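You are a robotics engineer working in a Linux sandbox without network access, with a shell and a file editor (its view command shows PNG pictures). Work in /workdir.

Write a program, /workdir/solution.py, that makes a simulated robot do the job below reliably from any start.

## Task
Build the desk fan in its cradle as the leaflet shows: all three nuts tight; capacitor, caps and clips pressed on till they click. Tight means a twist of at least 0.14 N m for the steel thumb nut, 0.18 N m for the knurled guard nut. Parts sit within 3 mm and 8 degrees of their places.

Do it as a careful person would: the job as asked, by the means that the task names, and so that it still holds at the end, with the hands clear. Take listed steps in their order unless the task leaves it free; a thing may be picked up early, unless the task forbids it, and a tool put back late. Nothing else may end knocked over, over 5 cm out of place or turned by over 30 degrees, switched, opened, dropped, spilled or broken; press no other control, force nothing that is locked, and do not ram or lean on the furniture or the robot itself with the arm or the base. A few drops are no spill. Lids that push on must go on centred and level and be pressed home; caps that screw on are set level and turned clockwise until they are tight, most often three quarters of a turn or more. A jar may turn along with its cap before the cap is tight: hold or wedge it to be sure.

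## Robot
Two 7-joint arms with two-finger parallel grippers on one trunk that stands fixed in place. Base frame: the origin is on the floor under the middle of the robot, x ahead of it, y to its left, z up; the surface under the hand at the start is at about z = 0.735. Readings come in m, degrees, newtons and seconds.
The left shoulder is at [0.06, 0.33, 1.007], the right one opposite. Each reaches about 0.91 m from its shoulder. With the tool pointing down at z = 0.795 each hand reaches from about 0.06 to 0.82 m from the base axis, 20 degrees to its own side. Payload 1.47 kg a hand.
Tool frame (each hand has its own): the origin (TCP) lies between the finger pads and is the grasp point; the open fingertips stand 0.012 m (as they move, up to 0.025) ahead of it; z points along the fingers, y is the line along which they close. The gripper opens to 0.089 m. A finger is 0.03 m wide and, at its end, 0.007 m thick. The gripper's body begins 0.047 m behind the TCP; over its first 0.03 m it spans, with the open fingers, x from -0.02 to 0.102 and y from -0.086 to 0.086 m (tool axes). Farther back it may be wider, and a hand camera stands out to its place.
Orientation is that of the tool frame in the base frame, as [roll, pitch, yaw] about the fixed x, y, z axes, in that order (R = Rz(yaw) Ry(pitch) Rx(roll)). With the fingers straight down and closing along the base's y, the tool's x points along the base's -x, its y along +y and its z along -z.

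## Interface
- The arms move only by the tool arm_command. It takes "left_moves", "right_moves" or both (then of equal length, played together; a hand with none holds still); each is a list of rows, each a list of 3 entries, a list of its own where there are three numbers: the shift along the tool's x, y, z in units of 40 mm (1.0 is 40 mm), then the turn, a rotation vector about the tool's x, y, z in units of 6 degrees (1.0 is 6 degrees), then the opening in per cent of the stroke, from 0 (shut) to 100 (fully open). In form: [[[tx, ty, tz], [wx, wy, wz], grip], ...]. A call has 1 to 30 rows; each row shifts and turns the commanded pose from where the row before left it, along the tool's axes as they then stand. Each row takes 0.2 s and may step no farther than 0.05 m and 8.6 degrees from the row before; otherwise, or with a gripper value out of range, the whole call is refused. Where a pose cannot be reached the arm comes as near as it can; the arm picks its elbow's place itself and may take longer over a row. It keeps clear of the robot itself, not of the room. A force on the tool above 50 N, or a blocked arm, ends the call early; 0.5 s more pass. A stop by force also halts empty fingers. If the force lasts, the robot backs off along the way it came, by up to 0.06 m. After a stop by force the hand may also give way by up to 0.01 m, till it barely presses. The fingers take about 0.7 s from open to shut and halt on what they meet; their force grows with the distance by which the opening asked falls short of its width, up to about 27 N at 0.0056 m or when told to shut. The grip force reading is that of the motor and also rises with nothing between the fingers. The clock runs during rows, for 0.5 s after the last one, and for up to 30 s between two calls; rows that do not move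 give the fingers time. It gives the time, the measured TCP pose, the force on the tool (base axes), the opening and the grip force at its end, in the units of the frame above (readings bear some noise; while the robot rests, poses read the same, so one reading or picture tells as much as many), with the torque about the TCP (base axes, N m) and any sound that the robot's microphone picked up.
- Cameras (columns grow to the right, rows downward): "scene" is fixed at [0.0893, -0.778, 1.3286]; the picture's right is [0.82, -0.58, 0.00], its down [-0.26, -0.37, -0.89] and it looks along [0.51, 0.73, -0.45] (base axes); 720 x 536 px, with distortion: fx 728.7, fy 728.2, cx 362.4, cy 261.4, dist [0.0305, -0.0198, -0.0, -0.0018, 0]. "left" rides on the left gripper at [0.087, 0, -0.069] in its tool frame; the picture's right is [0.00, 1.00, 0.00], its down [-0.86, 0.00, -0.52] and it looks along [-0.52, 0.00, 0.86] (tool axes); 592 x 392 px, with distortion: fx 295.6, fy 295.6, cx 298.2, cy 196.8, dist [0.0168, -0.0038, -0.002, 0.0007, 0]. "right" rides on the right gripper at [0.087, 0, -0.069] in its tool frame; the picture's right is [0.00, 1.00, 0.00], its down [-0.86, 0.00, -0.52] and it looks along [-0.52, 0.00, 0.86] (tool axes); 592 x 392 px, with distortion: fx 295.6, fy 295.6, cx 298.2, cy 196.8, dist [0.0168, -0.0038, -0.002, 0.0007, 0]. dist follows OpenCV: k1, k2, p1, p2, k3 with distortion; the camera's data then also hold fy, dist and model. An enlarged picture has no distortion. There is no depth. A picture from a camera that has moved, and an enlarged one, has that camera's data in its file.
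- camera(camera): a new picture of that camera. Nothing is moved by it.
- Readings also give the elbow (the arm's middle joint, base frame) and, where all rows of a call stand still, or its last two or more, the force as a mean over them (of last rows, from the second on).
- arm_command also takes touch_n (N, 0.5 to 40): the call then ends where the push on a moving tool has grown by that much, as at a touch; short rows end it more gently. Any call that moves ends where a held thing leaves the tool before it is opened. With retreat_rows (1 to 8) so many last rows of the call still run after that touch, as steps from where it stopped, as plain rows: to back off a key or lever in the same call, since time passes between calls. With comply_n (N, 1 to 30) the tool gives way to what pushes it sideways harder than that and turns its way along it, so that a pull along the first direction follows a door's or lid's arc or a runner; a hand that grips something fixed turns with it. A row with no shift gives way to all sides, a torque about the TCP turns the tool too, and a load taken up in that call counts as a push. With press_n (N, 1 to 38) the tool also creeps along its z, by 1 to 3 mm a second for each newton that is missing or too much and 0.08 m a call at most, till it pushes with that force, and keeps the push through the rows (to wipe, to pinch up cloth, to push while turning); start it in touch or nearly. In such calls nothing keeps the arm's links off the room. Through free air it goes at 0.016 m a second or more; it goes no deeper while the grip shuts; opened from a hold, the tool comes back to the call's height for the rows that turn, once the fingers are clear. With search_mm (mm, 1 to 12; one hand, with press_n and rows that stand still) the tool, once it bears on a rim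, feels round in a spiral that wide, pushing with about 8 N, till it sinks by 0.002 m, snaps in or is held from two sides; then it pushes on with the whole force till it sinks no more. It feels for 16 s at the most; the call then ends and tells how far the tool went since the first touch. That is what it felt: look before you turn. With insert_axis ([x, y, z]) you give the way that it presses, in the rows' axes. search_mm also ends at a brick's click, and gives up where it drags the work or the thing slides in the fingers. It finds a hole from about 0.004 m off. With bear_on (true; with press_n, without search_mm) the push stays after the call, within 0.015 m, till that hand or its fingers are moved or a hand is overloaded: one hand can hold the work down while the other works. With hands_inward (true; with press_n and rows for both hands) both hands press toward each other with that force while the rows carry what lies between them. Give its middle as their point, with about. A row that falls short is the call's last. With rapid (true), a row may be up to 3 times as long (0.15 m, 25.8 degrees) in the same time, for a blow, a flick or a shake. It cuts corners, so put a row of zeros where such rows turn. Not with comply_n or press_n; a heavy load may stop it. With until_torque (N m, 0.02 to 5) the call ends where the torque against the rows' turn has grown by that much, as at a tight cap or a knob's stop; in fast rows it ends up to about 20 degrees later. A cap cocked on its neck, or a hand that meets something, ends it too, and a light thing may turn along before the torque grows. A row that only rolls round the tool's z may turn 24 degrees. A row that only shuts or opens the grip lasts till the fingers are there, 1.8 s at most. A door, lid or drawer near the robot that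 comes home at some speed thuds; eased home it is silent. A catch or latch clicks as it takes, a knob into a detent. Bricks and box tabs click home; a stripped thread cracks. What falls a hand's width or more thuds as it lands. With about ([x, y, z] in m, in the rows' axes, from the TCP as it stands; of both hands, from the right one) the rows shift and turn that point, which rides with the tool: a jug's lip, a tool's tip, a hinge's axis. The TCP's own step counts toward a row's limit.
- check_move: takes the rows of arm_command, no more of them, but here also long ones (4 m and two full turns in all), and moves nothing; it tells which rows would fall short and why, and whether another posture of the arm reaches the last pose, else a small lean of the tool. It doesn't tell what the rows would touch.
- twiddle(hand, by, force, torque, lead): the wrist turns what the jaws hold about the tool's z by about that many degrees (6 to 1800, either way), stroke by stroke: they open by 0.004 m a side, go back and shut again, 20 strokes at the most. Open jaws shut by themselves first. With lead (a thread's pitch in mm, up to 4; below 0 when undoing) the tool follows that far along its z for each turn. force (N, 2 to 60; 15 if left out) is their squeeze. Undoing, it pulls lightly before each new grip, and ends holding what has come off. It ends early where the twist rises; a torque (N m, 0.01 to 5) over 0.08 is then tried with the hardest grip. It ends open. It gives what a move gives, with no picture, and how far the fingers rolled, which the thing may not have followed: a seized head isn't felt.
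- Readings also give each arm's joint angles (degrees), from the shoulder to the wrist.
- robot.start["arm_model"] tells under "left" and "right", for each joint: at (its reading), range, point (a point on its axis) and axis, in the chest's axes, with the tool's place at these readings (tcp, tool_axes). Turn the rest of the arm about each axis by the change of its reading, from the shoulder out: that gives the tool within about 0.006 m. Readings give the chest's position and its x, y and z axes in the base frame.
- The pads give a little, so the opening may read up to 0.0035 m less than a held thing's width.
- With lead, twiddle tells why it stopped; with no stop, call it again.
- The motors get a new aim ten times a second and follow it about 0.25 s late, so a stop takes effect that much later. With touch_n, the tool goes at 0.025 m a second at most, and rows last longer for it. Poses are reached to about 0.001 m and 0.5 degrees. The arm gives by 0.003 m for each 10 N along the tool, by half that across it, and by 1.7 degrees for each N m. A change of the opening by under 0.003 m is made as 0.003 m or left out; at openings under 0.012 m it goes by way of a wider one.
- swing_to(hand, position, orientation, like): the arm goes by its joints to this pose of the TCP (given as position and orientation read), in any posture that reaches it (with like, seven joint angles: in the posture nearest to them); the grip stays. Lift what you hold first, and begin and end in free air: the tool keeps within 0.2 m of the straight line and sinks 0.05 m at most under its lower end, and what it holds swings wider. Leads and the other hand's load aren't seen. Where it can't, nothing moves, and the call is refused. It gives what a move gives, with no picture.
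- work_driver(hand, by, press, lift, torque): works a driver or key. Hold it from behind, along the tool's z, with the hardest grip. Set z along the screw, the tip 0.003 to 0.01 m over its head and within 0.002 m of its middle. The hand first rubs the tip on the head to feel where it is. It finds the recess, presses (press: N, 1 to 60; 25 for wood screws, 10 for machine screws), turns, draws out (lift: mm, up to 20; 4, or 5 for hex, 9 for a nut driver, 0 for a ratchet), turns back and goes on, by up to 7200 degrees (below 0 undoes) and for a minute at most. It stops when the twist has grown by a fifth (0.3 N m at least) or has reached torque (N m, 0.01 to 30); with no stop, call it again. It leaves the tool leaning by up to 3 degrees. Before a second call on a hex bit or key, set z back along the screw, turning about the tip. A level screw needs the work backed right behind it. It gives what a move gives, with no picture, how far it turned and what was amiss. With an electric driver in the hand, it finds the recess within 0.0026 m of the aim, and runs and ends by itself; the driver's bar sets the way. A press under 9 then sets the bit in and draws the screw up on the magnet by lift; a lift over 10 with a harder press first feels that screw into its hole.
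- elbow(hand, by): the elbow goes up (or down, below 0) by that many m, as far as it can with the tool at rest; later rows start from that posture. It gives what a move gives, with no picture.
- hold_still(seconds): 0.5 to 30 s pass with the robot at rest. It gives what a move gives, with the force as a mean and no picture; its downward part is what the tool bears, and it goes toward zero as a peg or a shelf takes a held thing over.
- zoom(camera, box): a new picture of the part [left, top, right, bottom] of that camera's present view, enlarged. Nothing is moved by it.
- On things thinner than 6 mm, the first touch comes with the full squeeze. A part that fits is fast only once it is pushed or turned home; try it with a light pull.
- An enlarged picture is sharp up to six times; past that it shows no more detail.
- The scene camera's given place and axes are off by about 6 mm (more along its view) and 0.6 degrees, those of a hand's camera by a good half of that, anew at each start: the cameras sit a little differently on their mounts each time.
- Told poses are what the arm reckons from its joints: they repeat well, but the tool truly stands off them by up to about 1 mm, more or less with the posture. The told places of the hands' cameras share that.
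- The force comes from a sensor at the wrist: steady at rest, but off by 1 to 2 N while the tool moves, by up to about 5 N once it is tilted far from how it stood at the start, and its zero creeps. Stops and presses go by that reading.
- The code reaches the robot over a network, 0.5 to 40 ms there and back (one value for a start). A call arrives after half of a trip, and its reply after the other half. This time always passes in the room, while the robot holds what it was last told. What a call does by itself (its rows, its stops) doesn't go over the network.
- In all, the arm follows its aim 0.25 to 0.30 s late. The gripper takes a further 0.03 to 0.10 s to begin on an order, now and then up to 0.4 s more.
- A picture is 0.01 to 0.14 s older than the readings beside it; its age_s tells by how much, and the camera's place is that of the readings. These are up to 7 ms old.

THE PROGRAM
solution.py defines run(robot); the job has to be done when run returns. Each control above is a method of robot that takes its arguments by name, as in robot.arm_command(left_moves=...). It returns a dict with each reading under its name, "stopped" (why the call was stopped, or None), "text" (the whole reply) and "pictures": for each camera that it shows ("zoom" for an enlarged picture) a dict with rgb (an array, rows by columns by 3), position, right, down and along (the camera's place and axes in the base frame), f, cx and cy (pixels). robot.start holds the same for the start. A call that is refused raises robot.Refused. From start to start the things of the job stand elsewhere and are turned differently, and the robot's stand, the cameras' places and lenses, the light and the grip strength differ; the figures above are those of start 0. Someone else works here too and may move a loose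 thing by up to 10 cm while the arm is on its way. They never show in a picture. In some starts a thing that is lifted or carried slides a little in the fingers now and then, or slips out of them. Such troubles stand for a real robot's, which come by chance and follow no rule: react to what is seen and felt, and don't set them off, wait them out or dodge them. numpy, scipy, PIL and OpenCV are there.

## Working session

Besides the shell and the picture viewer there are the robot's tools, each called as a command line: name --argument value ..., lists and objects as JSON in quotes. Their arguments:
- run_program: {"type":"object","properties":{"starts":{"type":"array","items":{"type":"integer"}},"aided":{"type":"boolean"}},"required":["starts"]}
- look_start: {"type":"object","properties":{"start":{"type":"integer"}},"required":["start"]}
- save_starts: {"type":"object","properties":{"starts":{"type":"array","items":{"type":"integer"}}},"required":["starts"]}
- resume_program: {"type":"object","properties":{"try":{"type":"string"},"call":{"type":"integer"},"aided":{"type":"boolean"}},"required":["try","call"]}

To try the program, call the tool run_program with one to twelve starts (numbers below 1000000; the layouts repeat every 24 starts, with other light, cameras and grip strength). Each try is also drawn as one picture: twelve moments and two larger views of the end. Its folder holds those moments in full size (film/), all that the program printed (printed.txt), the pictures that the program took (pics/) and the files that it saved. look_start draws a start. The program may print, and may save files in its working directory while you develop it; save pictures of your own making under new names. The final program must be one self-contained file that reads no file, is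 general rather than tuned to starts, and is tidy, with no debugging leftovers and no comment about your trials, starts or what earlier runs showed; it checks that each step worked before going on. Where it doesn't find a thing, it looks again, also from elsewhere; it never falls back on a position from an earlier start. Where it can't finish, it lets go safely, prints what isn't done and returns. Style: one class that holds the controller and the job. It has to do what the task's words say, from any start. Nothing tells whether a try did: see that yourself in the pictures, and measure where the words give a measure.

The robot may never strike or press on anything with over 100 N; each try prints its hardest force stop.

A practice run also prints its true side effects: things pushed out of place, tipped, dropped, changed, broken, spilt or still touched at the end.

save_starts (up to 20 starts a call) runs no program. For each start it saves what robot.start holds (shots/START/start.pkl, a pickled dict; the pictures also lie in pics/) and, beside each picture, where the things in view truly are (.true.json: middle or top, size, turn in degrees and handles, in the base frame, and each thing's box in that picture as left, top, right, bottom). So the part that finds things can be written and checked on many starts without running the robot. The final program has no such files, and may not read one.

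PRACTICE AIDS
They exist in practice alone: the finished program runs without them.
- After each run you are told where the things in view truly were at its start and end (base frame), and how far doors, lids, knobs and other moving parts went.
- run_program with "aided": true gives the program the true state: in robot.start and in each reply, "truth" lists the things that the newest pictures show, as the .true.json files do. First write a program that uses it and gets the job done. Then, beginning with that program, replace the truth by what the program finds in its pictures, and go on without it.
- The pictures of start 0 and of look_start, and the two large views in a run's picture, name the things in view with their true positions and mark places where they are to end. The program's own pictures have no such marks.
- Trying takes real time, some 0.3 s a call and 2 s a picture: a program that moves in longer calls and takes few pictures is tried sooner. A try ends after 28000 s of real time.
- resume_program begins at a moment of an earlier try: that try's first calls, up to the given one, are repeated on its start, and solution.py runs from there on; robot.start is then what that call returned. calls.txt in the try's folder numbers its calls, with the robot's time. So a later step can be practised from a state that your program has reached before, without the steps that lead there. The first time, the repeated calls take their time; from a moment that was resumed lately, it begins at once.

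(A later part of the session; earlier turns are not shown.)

View /tmp/m.png

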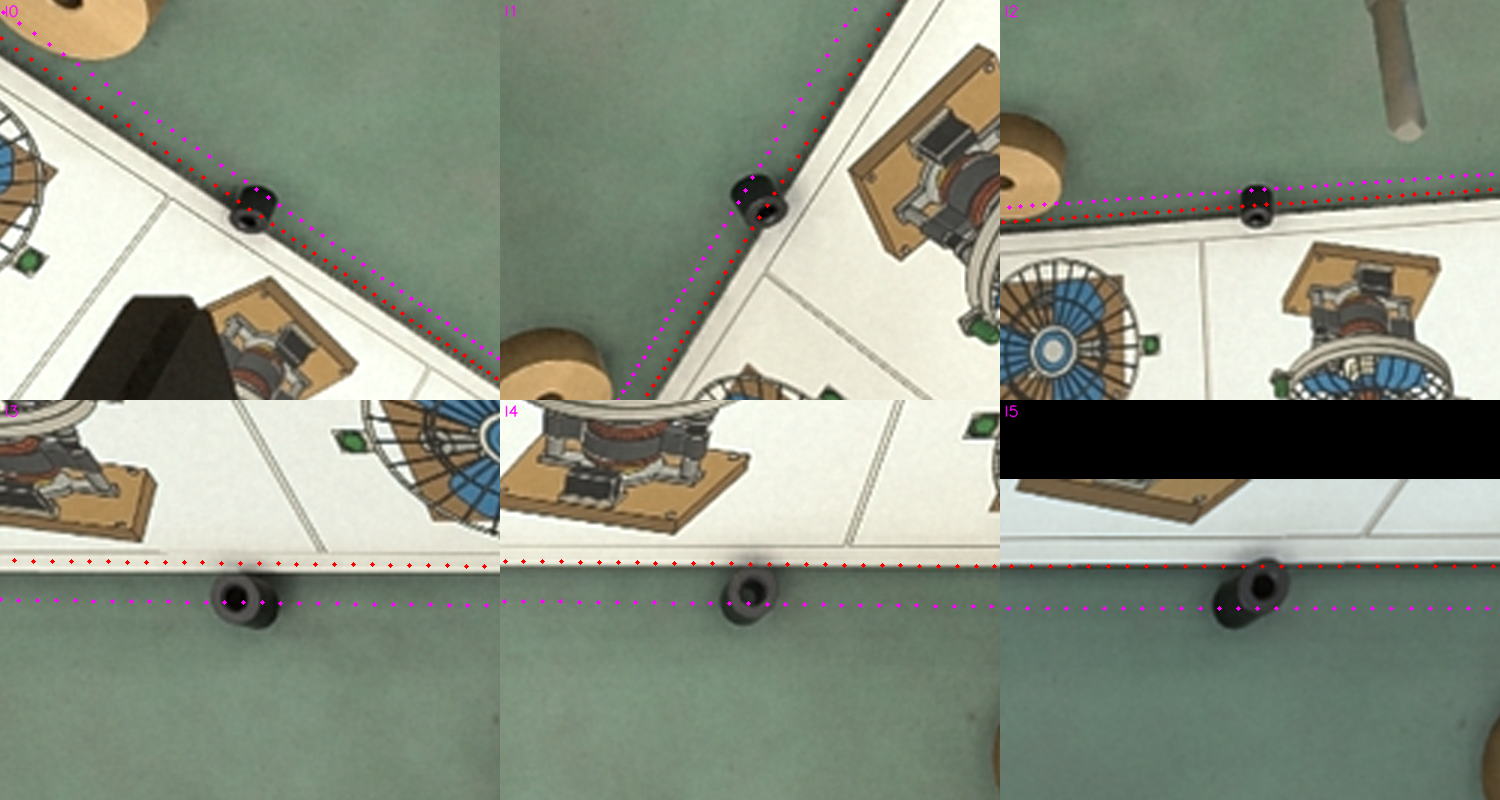

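```bash
cd /workdir && ls && wc -l src/*.py && cat src/a_head.py src/d_parts.py
```

```text
__pycache__
dev
leaflet.png
pics
runs
shots
solution.py
src
start0
  105 src/a_head.py
  137 src/b_shape.py
  110 src/c_hand.py
  281 src/d_parts.py
  298 src/e_vision.py
  197 src/f_control.py
  244 src/g_look.py
  147 src/h_plan.py
  340 src/i_job.py
 1859 total
"""Builds the desk fan in its cradle with two arms and their hand cameras.

Every part is found by colour, measured by fitting the edges of a small solid model to
enlarged pictures, measured again in the fingers, and set on its seat by feel.
Shapes are written in mm; everything else is in m, degrees and N.
"""
from functools import cache
from itertools import islice, product
from types import SimpleNamespace as Record

import cv2
import numpy as np
from scipy.ndimage import maximum_filter1d
from scipy.spatial import cKDTree
from scipy.spatial.transform import Rotation

MM = 0.001
TABLE = 0.735
UP = np.array([0.0, 0.0, 1.0])


# ---------------------------------------------------------------- frames

def frame(position=(0, 0, 0), axes=np.eye(3)):
    """A 4 x 4 pose."""
    pose = np.eye(4)
    pose[:3, :3], pose[:3, 3] = axes, position
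    return pose


def turn(vector):
    """The matrix of a rotation vector in degrees."""
    return Rotation.from_rotvec(vector, degrees=True).as_matrix()


def rotation_vector(axes):
    return Rotation.from_matrix(axes[:3, :3]).as_rotvec(degrees=True)


def upright(position, yaw=0.0):
    return frame(position, turn(yaw * UP))


def spun(yaw):
    return upright((0, 0, 0), yaw)


def inverse(pose):
    return frame(-pose[:3, 3] @ pose[:3, :3], pose[:3, :3].T)


def apply(pose, points):
    return np.asarray(points, float) @ pose[:3, :3].T + pose[:3, 3]


def shifted(pose, by):
    pose = pose.copy()
    pose[..., :3, 3] += by
    return pose


def turned(pose, vector, about):
    """The pose after a turn about a point, both given in the outer frame."""
    spin = turn(vector)
    return frame(about - spin @ about, spin) @ pose


def difference(start, end):
    """The shift (mm) and the turn (degrees) from one pose to another."""
    return np.r_[(end - start)[:3, 3] / MM, rotation_vector(end @ inverse(start))]


def nearest_between(start, end, pose):
    """The pose nearest to a given one on the straight way through two others."""
    way = difference(start, end)
    way *= way @ difference(start, pose) / max(way @ way, 1e-9)
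    return frame(start[:3, 3] + way[:3] * MM, turn(way[3:]) @ start[:3, :3])


def wrap(angle, period=360.0):
    return (angle + period / 2) % period - period / 2


def bearing(vector):
    return np.degrees(np.arctan2(vector[..., 1], vector[..., 0]))


def heading(angle):
    return turn(angle * UP)[:, 0]


def lean(axis, towards=UP):
    """The shortest rotation vector that takes `towards` to `axis`."""
    normal = np.cross(towards, axis)
    size = np.linalg.norm(normal)
    if size < 1e-9:
        return np.zeros(3) if axis @ towards > 0 else np.array([180.0, 0, 0])
    return normal / size * np.degrees(np.arctan2(size, axis @ towards))


def slant(pose):
    """The angle between a pose's z axis and the vertical."""
    return np.degrees(np.arccos(np.clip(pose[2, 2], -1, 1)))


# ---------------------------------------------------------------- the parts

def tube(radius, height, bore, bevel=0.75):
    return solid(lathe([(radius, 0), (radius, height)], bore, bevel))


def cap(radius, shoulder, top_radius, height, bore, *more):
    return solid(lathe([(radius, 0), (radius, shoulder), (top_radius, height)]), hoop(bore, 0), *more)


def cradle_shape():
    studs = [lathe([(5.8, 21.7), (5.8, 41.3), (2.4, 41.3), (2.4, 85.4), (1.4, 87.9)], at=(x, 0)) for x in (-48, 48)]
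    screws = [hoop(3.1, 17.1, (x, y)) for x in (-62, 62) for y in (-42, 58)]
    return solid(lathe([(27.7, 16), (27.7, 21.9)]), block(-55.6, 55.6, -7.5, 7.5, 16, 21.7),
                 lathe([(9.5, 21.9), (9.5, 27.3), (8.1, 28.1)]), block(-20.1, 20.1, 38.9, 61.1, 16, 22.5),
                 *studs, *screws, dict(skin=crate(-70, 70, -50, 65, 0, 16), boxes=[(-70, -50, 0, 70, 65, 15.9)]))


def stator_shape():
    body = lathe([(23.7, 0), (25.4, 2), (25.4, 8), (27.9, 8), (27.9, 28), (25.4, 28), (25.4, 34), (23.7, 36)], 20.6)
    ears = [lathe([(8.3, 8), (8.3, 28)], 2.9, 0.8, (x, 0)) for x in (-48, 48)]
    return solid(body, *ears, *both_ways(26, 44, -6.9, 6.9, 8, 28))


def rotor_shape():
    return solid(lathe([(4, 0), (4, 12), (6, 12), (6, 18), (16.7, 18), (16.7, 20.8), (16.7, 35.5), (16.7, 38.3),
                        (3.9, 38.3), (3.9, 93.3), (3.1, 93.3), (3.1, 118.5), (2, 120)]))


def bell_shape():
    body = lathe([(27.9, 0), (27.9, 5), (12.8, 5), (12.8, 21), (19.6, 21), (19.6, 24), (9, 24), (9, 37.8),
                  (8, 39.3)], 4.2, 0.5)
    ears = [lathe([(8.3, 0), (8.3, 5)], 3.4, 0.6, (x, 0)) for x in (-48, 48)]
    return solid(body, *ears, *both_ways(26, 44, -6.9, 6.9, 0, 5), block(-13.4, 13.4, -6, 6, 24, 26))


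def rear_guard_shape():
    pins = [lathe([(2.8, 28.9), (2.8, 42.4), (1.8, 44.4)], at=(x, 0)) for x in (-96, 96)]
    plate = lines(rectangle(-25.1, 25.1, -23.1, 23.1, 2.4) + rectangle(-13.65, 13.65, -9.43, 9.43, 2.4))
    return solid(lathe([(85.4, 17.4), (85.4, 29)], 81.8), plate, *pins, *both_ways(84, 105, -9, 9, 26, 28.9),
                 dict(skin=shell([(10, 0), (25, 0), (50, 4), (74, 11), (83, 19)])))


def front_guard_shape():
    ears = [lathe([(9, 0), (9, 2.7)], 3.5, 0.5, (x, 0)) for x in (-96.2, 96.2)]
    knob = lathe([(23.2, 25.5), (23.2, 28), (13.1, 28), (13.1, 37.2), (12, 38.7)])
    return solid(lathe([(85.9, 0), (85.9, 9)], 82.2), knob, *ears,
                 dict(skin=shell([(23, 28), (47, 25.5), (74, 18), (84, 9)])))


def propeller_shape():
    outline = np.array([(12, -8.5), (49.5, -28.3), (60, -24.6), (70, -4), (70, 4), (60, 24.6), (49.5, 28.5), (12, 8.5)])
    outline = np.c_[outline, 8.8 - 0.225 * outline[:, 1]]
    inside = np.vstack([(1 - t) * outline[[0, -1]].mean(0) + t * lines(zip(outline, outline[1:]))["points"]
                        for t in np.linspace(0.1, 1, 10)])
    blades = [dict(lines(zip(blade, blade[1:])), skin=inside @ spin.T)
              for spin in (turn(angle * UP) for angle in (0, 120, 240)) for blade in [outline @ spin.T]]
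    return solid(lathe([(13.9, 0), (13.9, 18)], 3.1, 0.5), *blades)


STANDING, LYING, UPSIDE_DOWN = (0, 0, 0), (0, 90, 0), (0, 180, 0)


def resting(kind, tipped, level=TABLE):
    """The pose of a part that lies on the bench, or at another level, after a turn."""
    axes = turn(tipped)
    return frame((level - (kind.shape.skin @ axes.T)[:, 2].min()) * UP, axes)


def loose(kind, pose, score):
    """A part that has been seen; it is `ready` once a way from there to its seat is known."""
    return Record(kind=kind, pose=pose, score=score, seated=False, ready=False)


def distinct(sightings):
    """The best of the sightings at each place, the best first."""
    found = []
    for thing in sorted(sightings, key=lambda thing: -thing.score):
        if all(np.linalg.norm(centre(other) - centre(thing)) > 1.3 * thing.kind.shape.radius for other in found):
            found.append(thing)
    return found


def centre(thing):
    return apply(thing.pose, thing.kind.shape.middle)


def underside(thing):
    return apply(thing.pose, thing.kind.shape.skin)[:, 2].min()


def kind(name, shape, colour, spot, period=0, width=0, band=(0, 0), stem=(), **more):
    """A sort of part, which repeats every `period` degrees round its axis.

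    Its colour shows on the circle `spot` (radius, height) and at the heights `stem` on its axis.
    Its edges show with some `clarity`. It is pinched where it is `width` wide, on the `band` of heights, with the
    fingertips at the band's foot and at least `bite` mm of it between the pads.
    """
    spot = MM * (circle(*spot, spacing=8, least=12) if len(spot) == 2 else spot)
    usual = dict(out=0.0, yaws=range(0, 360, 15), tilt=25, count=1, rests=[STANDING], clarity=1.0, bite=4.4)
    return Record(name=name, shape=shape, colour=colour, spot=spot, period=period,
                  trace=np.vstack([spot, np.outer(stem, MM * UP)]),
                  width=width * MM, band=np.multiply(band, MM), **{**usual, **more})


COLOURS = dict(  # ranges of hue (degrees), saturation and value
    steel=((0, 360), (0, 0.2), (0.3, 1)),
    white=((0, 360), (0, 0.24), (0.55, 1)),
    black=((0, 360), (0, 0.3), (0, 0.58)),
    grey=((0, 360), (0, 0.25), (0.15, 1)),
    red=((340, 372), (0.4, 1), (0.25, 1)),
    orange=((12, 34), (0.28, 1), (0.3, 1)),
    bronze=((20, 54), (0.31, 1), (0.15, 1)),
    wood=((22, 48), (0.2, 0.65), (0.4, 1)),
    yellow=((43, 66), (0.45, 1), (0.35, 1)),
    green=((95, 150), (0.3, 1), (0.2, 1)),
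    blue=((185, 220), (0.22, 1), (0.4, 1)))

CRADLE = kind("cradle", cradle_shape(), "steel", (19, 21.9), 360)
STAND = kind("wooden stand", tube(22, 16, 4.3, 0), "wood", (14, 16))
BUSH = kind("bronze bush", tube(7, 12, 4.3), "bronze", (5.8, 11.5), 0, 14, (7.3, 12))
RING = kind("oil wick ring", tube(17, 8, 10.9, 0), "yellow", (14, 7), 0, 34, (1.5, 8))
STATOR = kind("stator", stator_shape(), "orange", (23, 35), 180, 55.8, (11, 28))
ROTOR = kind("rotor", rotor_shape(), "grey", (9, 29), 0, 7.6, (66, 92), stem=range(45, 116, 5),
             tilt=61, rests=[STANDING, LYING], clarity=0.65, bite=12)
COLLAR = kind("thrust collar", tube(9, 10, 4.25), "red", (7, 9), 0, 18, (1.5, 10))
SLEEVE = kind("spacer sleeve", tube(6.3, 12, 3), "black", (4.5, 9), 0, 12.6, (2, 12), count=2)
BELL = kind("end bell", bell_shape(), "steel", (16.5, 23), 180, 18, (27.5, 38))
NUT = kind("thumb nut", solid(lathe([(6, 0), (6, 3), (9.8, 3), (9.8, 12)], 2.9, 0.75)), "steel", (6.7, 11), 0,
           20, (2, 12), tilt=12, count=2)
CAPACITOR = kind("capacitor", solid(block(-17, 17, -8, 8, 0, 26)), "black", crate(-12, 12, -4, 4, 5, 21, 9),
                 180, 34, (10, 26), yaws=(90, 270), rests=[(90, 0, 0), STANDING])
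REAR_GUARD = kind("rear guard", rear_guard_shape(), "white", (19.5, 2), 180, 5, (21, 29), out=83 * MM,
                  clarity=1.2)
GUARD_NUT = kind("guard nut", tube(17.7, 11, 9.4), "white", (13.5, 10), 0, 36, (2, 11), tilt=12, clarity=0.9)
PROPELLER = kind("propeller", propeller_shape(), "blue", (9, 16), 120, 28, (12.8, 18), bite=3.5)
SPINNER = kind("spinner cap", cap(11, 12.5, 9, 14.7, 3.2), "orange", (6, 10), 0, 22, (3, 12.5))
FRONT_GUARD = kind("front guard", front_guard_shape(), "white", (17, 27), 180, 26.2, (29.5, 37.5), clarity=1.2)
CLIP = kind("guard clip", cap(7.1, 13.4, 5.5, 15.8, 3), "green", (4, 11), 0, 14.2, (4, 13.4), count=2, clarity=0.8)
BADGE = kind("badge cap", cap(19, 12, 17, 14, 13.3, hoop(11, 14.3)), "blue", (15.5, 12), 0, 38, (2.5, 12))
LOOSE = [REAR_GUARD, FRONT_GUARD, PROPELLER, STATOR, BELL, STAND, BADGE, GUARD_NUT, RING, SPINNER, COLLAR, CLIP,
         ROTOR, BUSH, NUT, CAPACITOR, SLEEVE]


def step(kind, seat, entry, yaw=0, host=CRADLE, release=None, finish=None):
    """One part's place in the cradle. Its base meets its peg or hole on `host` at the height `entry`."""
    return Record(kind=kind, seat=upright(np.multiply(seat, MM), yaw), entry=entry * MM, host=host,
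                  release=(release or seat[2]) * MM, finish=finish)


JOB = [
    step(BUSH, (0, 0, 21.5), 28),
    step(RING, (0, 0, 21.5), 34),
    step(STATOR, (0, 0, 32.3), 80),
    step(ROTOR, (0, 0, 21.5), 69),
    step(COLLAR, (0, 0, 60), 142, host=ROTOR, release=73),
    step(SLEEVE, (48, 0, 60.3), 88),
    step(SLEEVE, (-48, 0, 60.3), 88),
    step(BELL, (0, 0, 72.3), 142, host=ROTOR),
    step(NUT, (48, 0, 77.3), 88, release=82, finish=0.14),
    step(NUT, (-48, 0, 77.3), 88, release=82, finish=0.14),
    step(CAPACITOR, (0, 50, 16), 23, release=18, finish="click"),
    step(REAR_GUARD, (0, 0, 96), 142),
    step(GUARD_NUT, (0, 0, 98.5), 142, release=106, finish=0.18),
    step(PROPELLER, (0, 0, 113), 142, yaw=180, host=ROTOR),
    step(SPINNER, (0, 0, 133), 142, host=PROPELLER, release=134, finish="click"),
    step(FRONT_GUARD, (0, 0, 125.3), 150, host=REAR_GUARD),
    step(CLIP, (96, 0, 129.7), 141, host=REAR_GUARD, release=130.5, finish="click"),
    step(CLIP, (-96, 0, 129.7), 141, host=REAR_GUARD, release=130.5, finish="click"),
    step(BADGE, (0, 0, 154.7), 164, host=FRONT_GUARD, release=156, finish="click"),
]

BOARD = np.array([-70, -50, 0, 70, 65, 16]) * MM

# Room kept free of the hands, in the cradle's frame: the leaflet behind it and the neighbours' things at both sides.
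LEAFLET = crate(-215, 215, 0, 0, 0, 290, 10) @ turn([18, 0, 0]).T + [0, -203, 0]
NEIGHBOURS = [(-620, -425, -220, -5, 0, 140), (-620, -440, -5, 150, 0, 40), (412, 640, -20, 210, 0, 30)]
KEEP_OUT = MM * np.vstack([LEAFLET] + [crate(*box, 10) for box in NEIGHBOURS])


def fouls(kind, grip, width, opening):
    """Whether the hand would meet the part elsewhere than with its pads."""
    skin = apply(inverse(grip), kind.shape.skin)
    return (box_distance(hand_boxes(min(opening, width + 2.5 * MM)), skin).min() == 0
            or box_distance(hand_boxes(opening), skin).min() < 0.3 * MM
            or box_distance(hand_boxes(width)[10:], skin).min() < 3 * MM)


def upended(kind):
    """The half turn that puts a part upside down in its own place."""
    return turned(np.eye(4), UPSIDE_DOWN, kind.shape.middle)


def among(thing, *things):
    return any(thing is other for other in things)


def without(things, *gone):
    return [thing for thing in things if not among(thing, *gone)]


def reversible(kind):
    """Whether a part looks the same upside down."""
    return among(kind, BUSH, RING, STATOR, COLLAR, SLEEVE, CAPACITOR, GUARD_NUT)


def broad(kind):
    """Whether a part is a guard or the propeller, which show far from their middles and never rest on edge."""
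    return kind.shape.radius > 0.065


def tumbles(kind):
    """The ways in which a part may rest on the bench after a fall."""
    if among(kind, NUT, SPINNER, CLIP, BADGE):
        return [STANDING, LYING, UPSIDE_DOWN]
    if among(kind, BUSH, COLLAR, SLEEVE, GUARD_NUT):
        return [STANDING, LYING]
    return kind.rests + [LYING] * (kind is CAPACITOR)


def attitudes(kind):
    """Turns that cover the ways in which a part may lie on other things."""
    pace = 30 if kind.shape.radius < 0.025 else 15
    most = 45 if broad(kind) else 90 if reversible(kind) or kind is ROTOR else 180
    return [turn(tilt * heading(side)) @ turn(yaw * UP) for tilt in range(0, most + 1, pace)
            for side in np.linspace(0, 360, int(1 + 359 * np.sin(np.radians(tilt)) / pace), endpoint=False)
            for yaw in range(0, kind.period or 1, 30)]


def slides(kind):
    """How a part may slide in the fingers: along the tool's x and z (mm), round its y and round the part's own axis."""
    depths = np.arange(-5, max(np.ptp(kind.band) / MM, 5) + 1, 5)
    return [*product((0, -4, 4), depths, (0, -10, 10), [0]),
            *product([0], (0, 12), range(-65, 66, 6) if kind is ROTOR else [], [0]),
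            *product([0], (0, 5), [0], twists(kind)[1:])]


def twists(kind):
    """Turns round its own axis that would show on a part; none comes first."""
    return sorted(range(-35, 36, 7), key=abs) if kind.period else [0]


def holds(kind, final, tipped):
    """Where a part can be pinched: each hold's frame in the part, width, band of heights, tilts and cost.

    Only the first does for the final place. A part that is `tipped` over may be taken from its base or by its ends.
    """
    tilts = [tilt for tilt in range(-96, 97, 12) if not final or abs(tilt) <= kind.tilt]
    across, height = 2 * kind.shape.skin[:, 0].max(), 2 * kind.shape.middle[2]
    found = [(np.eye(4), kind.width, kind.band, tilts, 0)]
    if final:
        return found
    if kind is ROTOR:
        return found + [(frame(0.028 * UP, turn(rest)), across, (-0.01, 0.01), tilts, -3)
                        for rest in (STANDING, UPSIDE_DOWN)]
    if kind is CAPACITOR:
        found.append((spun(90), 16 * MM, kind.band, tilts, 2))
    if tipped:
        found += [(upended(kind) @ place, *rest) for place, *rest in found]
    if tipped and LYING in tumbles(kind):
        found += [(frame(kind.shape.middle, turn([side, 0, 0])), height, (2 * MM - across / 2, across / 2),
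                   tilts if kind.period else [0], 3) for side in (-90, 90)]
    return found


def pinches(kind, final, tipped):
    """Ways to pinch a part, the soundest first. Each has tool poses in the part's frame, one for each side."""
    ways, spins = [], np.array([spun(yaw) for yaw in kind.yaws])
    for place, width, (low, high), tilts, usual in holds(kind, final, tipped):
        floors = {low} if final or low > 0.011 else {low, low + 3 * MM, 1.5 * MM, -4 * MM, -9 * MM}
        for tilt, offset, floor, out in product(tilts, (0, -4, 4, -8, 8, -12, 12), floors, {kind.out, -kind.out}):
            axes, tip = tool_axes(0, tilt), tip_reach(width)
            grip = frame((offset * MM, out, floor + PAD * abs(axes[2, 0])) - tip * axes[:, 2], axes)
            line = apply(inverse(grip), np.outer(np.arange(max(floor, min(low, 0)), high, 0.5 * MM), UP))
            contact = np.sum((np.abs(line[:, 0]) < PAD - 3.5 * MM + 2 * MM * (not final)) & (line[:, 2] < tip)) / 2
            if contact >= kind.bite * (1 if final else 0.65):
                cost = usual + abs(tilt) / 12 + abs(offset) / 6 + (floor != low)
                cost += 12 / contact + 6 * (contact < kind.bite)
                ways.append(Record(cost=cost, tilt=tilt, offset=offset, floor=floor, width=width,
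                                   grips=spins @ place @ grip))
    return sorted(ways, key=lambda way: way.cost)
```

```bash
cd /workdir && cat src/i_job.py
```

```text
    # ------------------------------------------------------------ taking and placing

    def others(self, thing):
        return [other for other in self.things
                if other is not thing and np.linalg.norm((other.pose - thing.pose)[:3, 3]) < 0.22]

    def seated(self, kind):
        return next(thing for thing in self.things if thing.kind is kind and thing.seated)

    def refit(self, pictures, thing, freedom, reach, least=0.32, yaws=(0,), **options):
        """Measures a thing anew, close to where it was; tells whether the pictures show it there."""
        others, poses = self.others(thing), [thing.pose @ spun(yaw) for yaw in yaws]
        pose, support = best_fit(pictures, thing.kind.shape, poses, freedom, reach, others, **options)
        shown = support / thing.kind.clarity > least - 0.15 * colour_share(pictures, thing.kind, pose, others)
        if shown:
            thing.pose = pose
        return shown

    def take(self, thing, plan):
        """Grips a thing as planned, after a close look at it."""
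        hand, kind = plan.hand, thing.kind
        self.take_turn(hand)
        self.tried[hand].append(thing.pose @ plan.grip)
        hover, wide = shifted(thing.pose @ plan.grip, plan.back), min(plan.opening + 0.02, STROKE)
        cramped = self.crowding(hover, wide, wide, self.obstacles(self.things, thing))
        self.opening[hand] = plan.opening if cramped else wide
        self.travel(hand, hover)
        self.errand, self.way_out = thing, hover if plan.back[:2].any() else None
        level = [3, 3, 0.5, 0, 0, 3 * (kind.period > 0 or 45 < slant(thing.pose) < 135)]
        if not self.refit([self.look_at(hand, kind, thing.pose)], thing, level, 4):
            raise RuntimeError(f"the {kind.name} is not where it was")
        self.opening[hand] = plan.opening
        self.move(hand, shifted(thing.pose @ plan.grip, plan.back / 3), step=0.012, touch_n=10)
        self.aim[hand] = self.tool[hand]
        touched = self.move(hand, thing.pose @ plan.grip, step=0.005, touch_n=6)
        if self.off(hand, thing.pose @ plan.grip) > (2.5 if touched else 3.5) * MM:
            raise RuntimeError(f"the fingers did not get down to the {kind.name}")
        if touched:
            self.rise(hand, 1.2 * MM)
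        if not self.refit([self.look_at(hand, kind, thing.pose)], thing, level, 1.5):
            raise RuntimeError(f"the {kind.name} is not between the fingers")
        self.play(hand, [0.0])
        gap = underside(thing) - TABLE
        thing.overrated = gap if gap < 3.5 * MM else 0
        thing.held, thing.width, thing.support = inverse(self.tool[hand]) @ thing.pose, self.width(hand), 0.5
        if not -4.5 * MM < thing.width - plan.way.width < 2 * MM:
            self.play(hand, [plan.opening])
            raise RuntimeError(f"the fingers did not close on the {kind.name}")
        self.load[hand] = thing

    def back_out(self, hand):
        """Takes a hand that has slipped in aslant out again."""
        way_out, self.way_out = self.way_out, None
        if way_out is not None:
            self.move(hand, way_out, step=0.008)

    def lift(self, hand):
        """Lifts the load; a rotor that was lying gets room to swing down."""
        load = self.load[hand]
        self.back_out(hand)
        self.rise(hand, 0.02, step=0.007)
        if load.kind is ROTOR and slant(load.pose) > 45 and load.width < 0.02:
            self.move(hand, self.within_reach(hand, shifted(self.aim[hand], 0.06 * UP), ARM_LENGTH), step=0.02)
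        self.weigh_up(hand)

    def weigh_up(self, hand):
        """Measures how the load sits in the fingers; tells whether it is seen there."""
        thing, kind = self.load[hand], self.load[hand].kind
        picture = self.look_at(hand, kind, self.tool[hand] @ thing.held)
        thing.pose, axes, pivot = picture.tool @ thing.held, picture.tool[:3, :3], apply(picture.tool, 0.02 * UP)
        pose, support = fit([picture], kind.shape, thing.pose, [0.6, 1, 0.6, 0.7, 1.5, 1], 2, axes=axes, pivot=pivot)
        if kind is ROTOR or support < min(thing.support - 0.1, 0.45):
            starts = [shifted(turned(thing.pose @ spun(yaw), pitch * axes[:, 1], pivot), axes @ (x, 0, z) * MM)
                      for x, z, pitch, yaw in slides(kind)]
            slid = max((fit([picture], kind.shape, start, [2, 1, 3, 2, 6, 5], 5, axes=axes, pivot=pivot)
                        for start in starts), key=lambda result: result[1])
            pose, support = slid if slid[1] > support + 0.03 else (pose, support)
        seen = support > 0.3 * kind.clarity
        if seen:
            thing.pose, thing.held, thing.support = pose, inverse(picture.tool) @ pose, support
        return seen

    def tool_for(self, hand, goal):
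        """The tool pose that brings the load to a pose."""
        return goal @ inverse(self.load[hand].held)

    def height(self, hand):
        """How high the base of the load is above the bench."""
        load = self.load[hand]
        return (self.tool[hand] @ load.held)[2, 3] - load.overrated - TABLE

    def let_go(self, hand, opening):
        self.load[hand] = None
        self.play(hand, [opening])

    def set_down(self, hand, goal, opening):
        """Sets the load down on the bench."""
        thing = self.load[hand]
        self.travel(hand, shifted(self.tool_for(hand, goal), 0.014 * UP))
        self.weigh_up(hand)
        self.move(hand, shifted(self.tool_for(hand, goal), -1 * MM * UP), step=0.003, touch_n=3)
        self.let_go(hand, opening)
        thing.pose = shifted(goal, (centre(thing) - apply(goal, thing.kind.shape.middle)) * (1, 1, 0))
        thing.pose[2, 3] -= underside(thing) - TABLE
        self.rise(hand, HOVER)
        if not self.refit([self.look_at(hand, thing.kind, thing.pose)], thing, [3, 3, 0.5, 0, 0, 3], 3):
            raise RuntimeError(f"the {thing.kind.name} did not stay as it was set down")
        self.errand = None

    def sight(self, hand, step):
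        """How the part that carries the peg or hole stands off its due place, as this camera has it from here."""
        host = self.seated(step.host)
        mouth = apply(self.seat(step), (step.entry - step.seat[2, 3]) * UP)
        picture = self.look(hand, mouth, max(step.kind.shape.radius + 0.015, 0.05))
        play = [1, 1, 0] if host.kind is ROTOR else [0, 0, 0.3 if host is self.cradle else 1.5]
        pose, support = fit([picture], host.kind.shape, host.pose, [1, 1, 0.4] + play, 3, self.others(host),
                            pivot=host.pose[:3, 3])
        return pose @ inverse(host.pose) if support > 0.25 else np.eye(4)

    def lower(self, step, plan):
        """Brings the load over its peg or hole and lowers it till it bears."""
        hand, drift = plan.hand, np.eye(4)

        def at(height):
            level = TABLE + height + self.load[hand].overrated
            place = np.r_[apply(drift, np.r_[plan.goal[:2, 3], level])[:2], level]
            return self.tool_for(hand, frame(place, turn(bearing(drift[:3, 0]) * UP) @ plan.goal[:3, :3]))

        self.travel(hand, at(step.entry + CLEARANCE))
        if not self.weigh_up(hand):
            raise RuntimeError(f"the {step.kind.name} is not seen in the fingers")
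        drift = self.sight(hand, step)
        self.move(hand, at(step.entry + 0.011))
        if not self.move(hand, at(step.entry + 4 * MM), step=2 * MM, touch_n=5):
            self.aim[hand] = self.tool[hand]
            count = int((step.entry - step.release) / 0.004) + 4
            heights = np.linspace(step.entry + 4 * MM, step.release - 3 * MM, count)
            self.play(hand, [at(height) for height in heights[1:]], touch_n=6)

    def insert(self, step, plan):
        """Takes the load to its seat, feeling for the way in where it catches."""
        hand, self.clicked = plan.hand, False
        on_peg = self.depth(step, self.load[hand]) < np.inf
        if not on_peg:
            self.lift(hand)
        for attempt in range(3 + on_peg):
            if attempt or not on_peg:
                self.lower(step, plan)
            if self.height(hand) > step.release + 2.5 * MM:
                self.press(hand, 8, search_mm=3)
            if self.height(hand) < step.release + 2.5 * MM:
                return
            self.rise(hand, step.entry + CLEARANCE - self.height(hand), step=0.008)
        raise RuntimeError(f"the {step.kind.name} would not go home")

    def press(self, hand, force, rows=2, **options):
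        """Presses straight down."""
        down = -self.aim[hand][2, :3]
        self.play(hand, [self.aim[hand]] * rows, press_n=force, insert_axis=down.tolist(), **options)

    def click_home(self, step, hand):
        for force in (10, 15, 20, 26, 32):
            if not self.clicked:
                self.press(hand, force, rows=5)
        if not self.clicked:
            raise RuntimeError(f"the {step.kind.name} did not click")

    def screw(self, step, hand):
        """Turns a nut down in strokes of the wrist that keep the fingers' links off the rotor's shaft.

        The pads slip on a nut not far above its due torque, so the last strokes ask for less and less of a margin.
        """
        kind, seat, shoulder = step.kind, self.seat(step), self.shoulder[hand]
        tips = seat[:3, 3] + 5 * MM * UP
        grips = [frame(tips + tip_reach(kind.width) * UP, seat[:3, :3] @ tool_axes(side)) for side in (0, 180)]
        middle = min(grips, key=lambda grip: abs(wrist_turn(shoulder, grip)))
        leaning = np.degrees(max(stretch(shoulder, middle) - ARM_LENGTH + 0.01, 0) / WRIST_BACK)
        middle = turned(middle, leaning * heading(bearing(wrist_line(shoulder, middle)) - 90), tips)
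        opening = kind.width + 5 * MM

        def stroke(start, end, pace):
            return [middle @ spun(angle) for angle in np.linspace(start, end, int(abs(end - start) / pace) + 2)]

        def angle():
            return bearing((inverse(middle) @ self.aim[hand])[:3, 0])

        def regrip():
            self.play(hand, [opening] + stroke(angle(), -65, 23)[1:] + [0.0])
            if self.width(hand) < kind.width - 4.5 * MM:
                raise RuntimeError(f"the {kind.name} is not on its thread")

        self.load[hand] = None
        self.play(hand, [opening] + self.line(hand, self.aim[hand], middle, step=0.005))
        self.aim[hand] = shifted(self.aim[hand], (self.tool[hand] - self.aim[hand])[:3, 3] / 2)
        for _ in range(32):
            regrip()
            if self.play(hand, stroke(-65, 65, 23)[1:], until_torque=0.11):
                for margin in (1.4, 1.3, 1.2, 1.1):
                    regrip()
                    if self.play(hand, stroke(-65, 35, 4)[1:], until_torque=margin * step.finish):
                        return self.play(hand, [opening] + stroke(angle(), 0, 23)[1:])
        raise RuntimeError(f"the {kind.name} does not get tight")

    # ------------------------------------------------------------ the job

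    def relay(self, thing, plan):
        self.take(thing, plan)
        self.lift(plan.hand)
        self.set_down(plan.hand, plan.goal, plan.opening)

    def lay_out(self):
        """Moves the parts that could not be taken to their seats when their turn comes, while there is still room."""
        for step, thing, scene in self.foresee():
            for _ in range(4):
                thing.ready = thing.ready or self.plan_step(step, thing, thing.pose, scene) is not None
                plan = None if thing.ready else self.plan_relay(step, thing, self.things, scene)
                if plan is None:
                    break
                self.relay(thing, plan)

    def make_room(self, step, thing):
        """Moves away a part that keeps the hand from a thing."""
        tree, rest = cKDTree(apply(thing.pose, thing.kind.shape.skin)), self.things
        near = [(tree.query(apply(other.pose, other.kind.shape.skin))[0].min(), later, other, scene)
                for later, other, scene in self.foresee() if other is not thing]
        for _, later, other, scene in sorted(near, key=lambda entry: entry[0])[:3]:
            rest = without(rest, other)
            if self.plan_step(step, thing, thing.pose, rest) or self.plan_relay(step, thing, rest, rest):
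                plan = self.plan_relay(later, other, self.things, scene)
                if plan:
                    return self.relay(other, plan)
        self.errand = thing
        raise RuntimeError(f"there is no room to take the {thing.kind.name}")

    def prepare(self, step):
        """A step's part and the plan for it, after moving whatever has to be moved first."""
        for _ in range(5):
            self.lay_out()
            thing = self.part_for(step, self.things)
            if thing is None:
                raise RuntimeError(f"the {step.kind.name} was not found")
            plan = self.plan_step(step, thing, thing.pose, self.things)
            if plan:
                return thing, plan
            if not thing.ready:
                self.make_room(step, thing)
            thing.ready = False
        raise RuntimeError(f"there is no way to take the {step.kind.name} to its seat")

    def fit_part(self, step):
        """Takes a step's part to its seat, makes it fast, and looks whether it sits there."""
        kind, thing = step.kind, self.part_for(step, self.things)
        if thing and (not step.finish or self.secured is step) and self.depth(step, thing) < SEATED:
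            return self.book(step, thing)
        if kind is FRONT_GUARD:
            self.measure_twist()
        thing, plan = self.prepare(step)
        hand = plan.hand
        self.take(thing, plan)
        self.insert(step, plan)
        if step.finish == "click":
            self.click_home(step, hand)
        if step.finish in (None, "click"):
            self.let_go(hand, plan.opening)
        else:
            self.screw(step, hand)
        self.secured = step
        self.rise(hand, 0.05)
        thing.pose = shifted(plan.goal, (step.seat[2, 3] - step.release) * UP)
        picture = self.look_at(hand, kind, thing.pose)
        seen = self.refit([picture], thing, [0.6, 0.6, 3, 2, 2, 2], 3, 0.46, twists(kind), pivot=thing.pose[:3, 3])
        if not seen or self.depth(step, thing) > SEATED:
            raise RuntimeError(f"the {kind.name} is not seen on its seat")
        self.book(step, thing)

    def book(self, step, thing):
        """Counts a part as fitted."""
        thing.pose = upright(self.seat(step)[:3, 3], bearing(thing.pose[:3, 0]))
        thing.seated, self.errand, self.tried = True, None, {hand: [] for hand in HANDS}

    def empty_hand(self):
        """Sets down what the working hand still holds, and lifts the hand clear."""
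        hand = self.working
        if hand is None:
            return
        thing = self.load[hand]
        if not thing and self.opening[hand] == 0 and self.width(hand) > 2 * MM:
            self.play(hand, [self.width(hand) + 6 * MM])
        self.back_out(hand)
        self.rise(hand, 0.05)
        if thing:
            foot = np.r_[centre(thing)[:2], underside(thing) - TABLE]
            goals = [shifted(thing.pose, spot - foot) for spot in self.free_spots(thing)]
            goal = min(goals, key=lambda goal: self.strain(hand, self.tool_for(hand, goal)[None], HOVER)[0])
            self.set_down(hand, goal, thing.width + 0.01)

    def recover(self, step):
        """After a setback: empties the hand, and finds the part that was being handled and any that it has moved."""
        self.empty_hand()
        lost = self.errand
        if lost:
            self.things = without(self.things, lost)
            pictures = self.circle_round(np.r_[centre(lost)[:2], (TABLE + centre(lost)[2]) / 2], 0.13)
            moved = [thing for thing in self.things if not thing.seated and self.missing(pictures, thing)]
            self.things, self.errand = without(self.things, *moved), None
            for thing in [lost] + moved:
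                self.retrieve(thing.kind, pictures, thing)
        elif not self.part_for(step, self.things):
            self.retrieve(step.kind, [])

    def persist(self, step):
        """Does a step, with new tries after setbacks."""
        for attempt in range(8):
            try:
                if attempt:
                    self.recover(step)
                return self.fit_part(step)
            except self.setbacks as setback:
                print(f"Setback: {setback}.")
        raise RuntimeError(f"the {step.kind.name} could not be fitted")

    def build(self):
        try:
            self.get_bearings()
            for step in JOB:
                self.persist(step)
            print("The fan is built.")
        except self.setbacks as failure:
            print(f"Stopped: {failure}. Not fitted:", ", ".join(step.kind.name for step in self.steps_left()))
        try:
            self.empty_hand()
            if self.working:
                self.park(self.working)
        except self.setbacks as failure:
            print(f"The hand could not be parked: {failure}.")


def run(robot):
    FanBuilder(robot).build()
```

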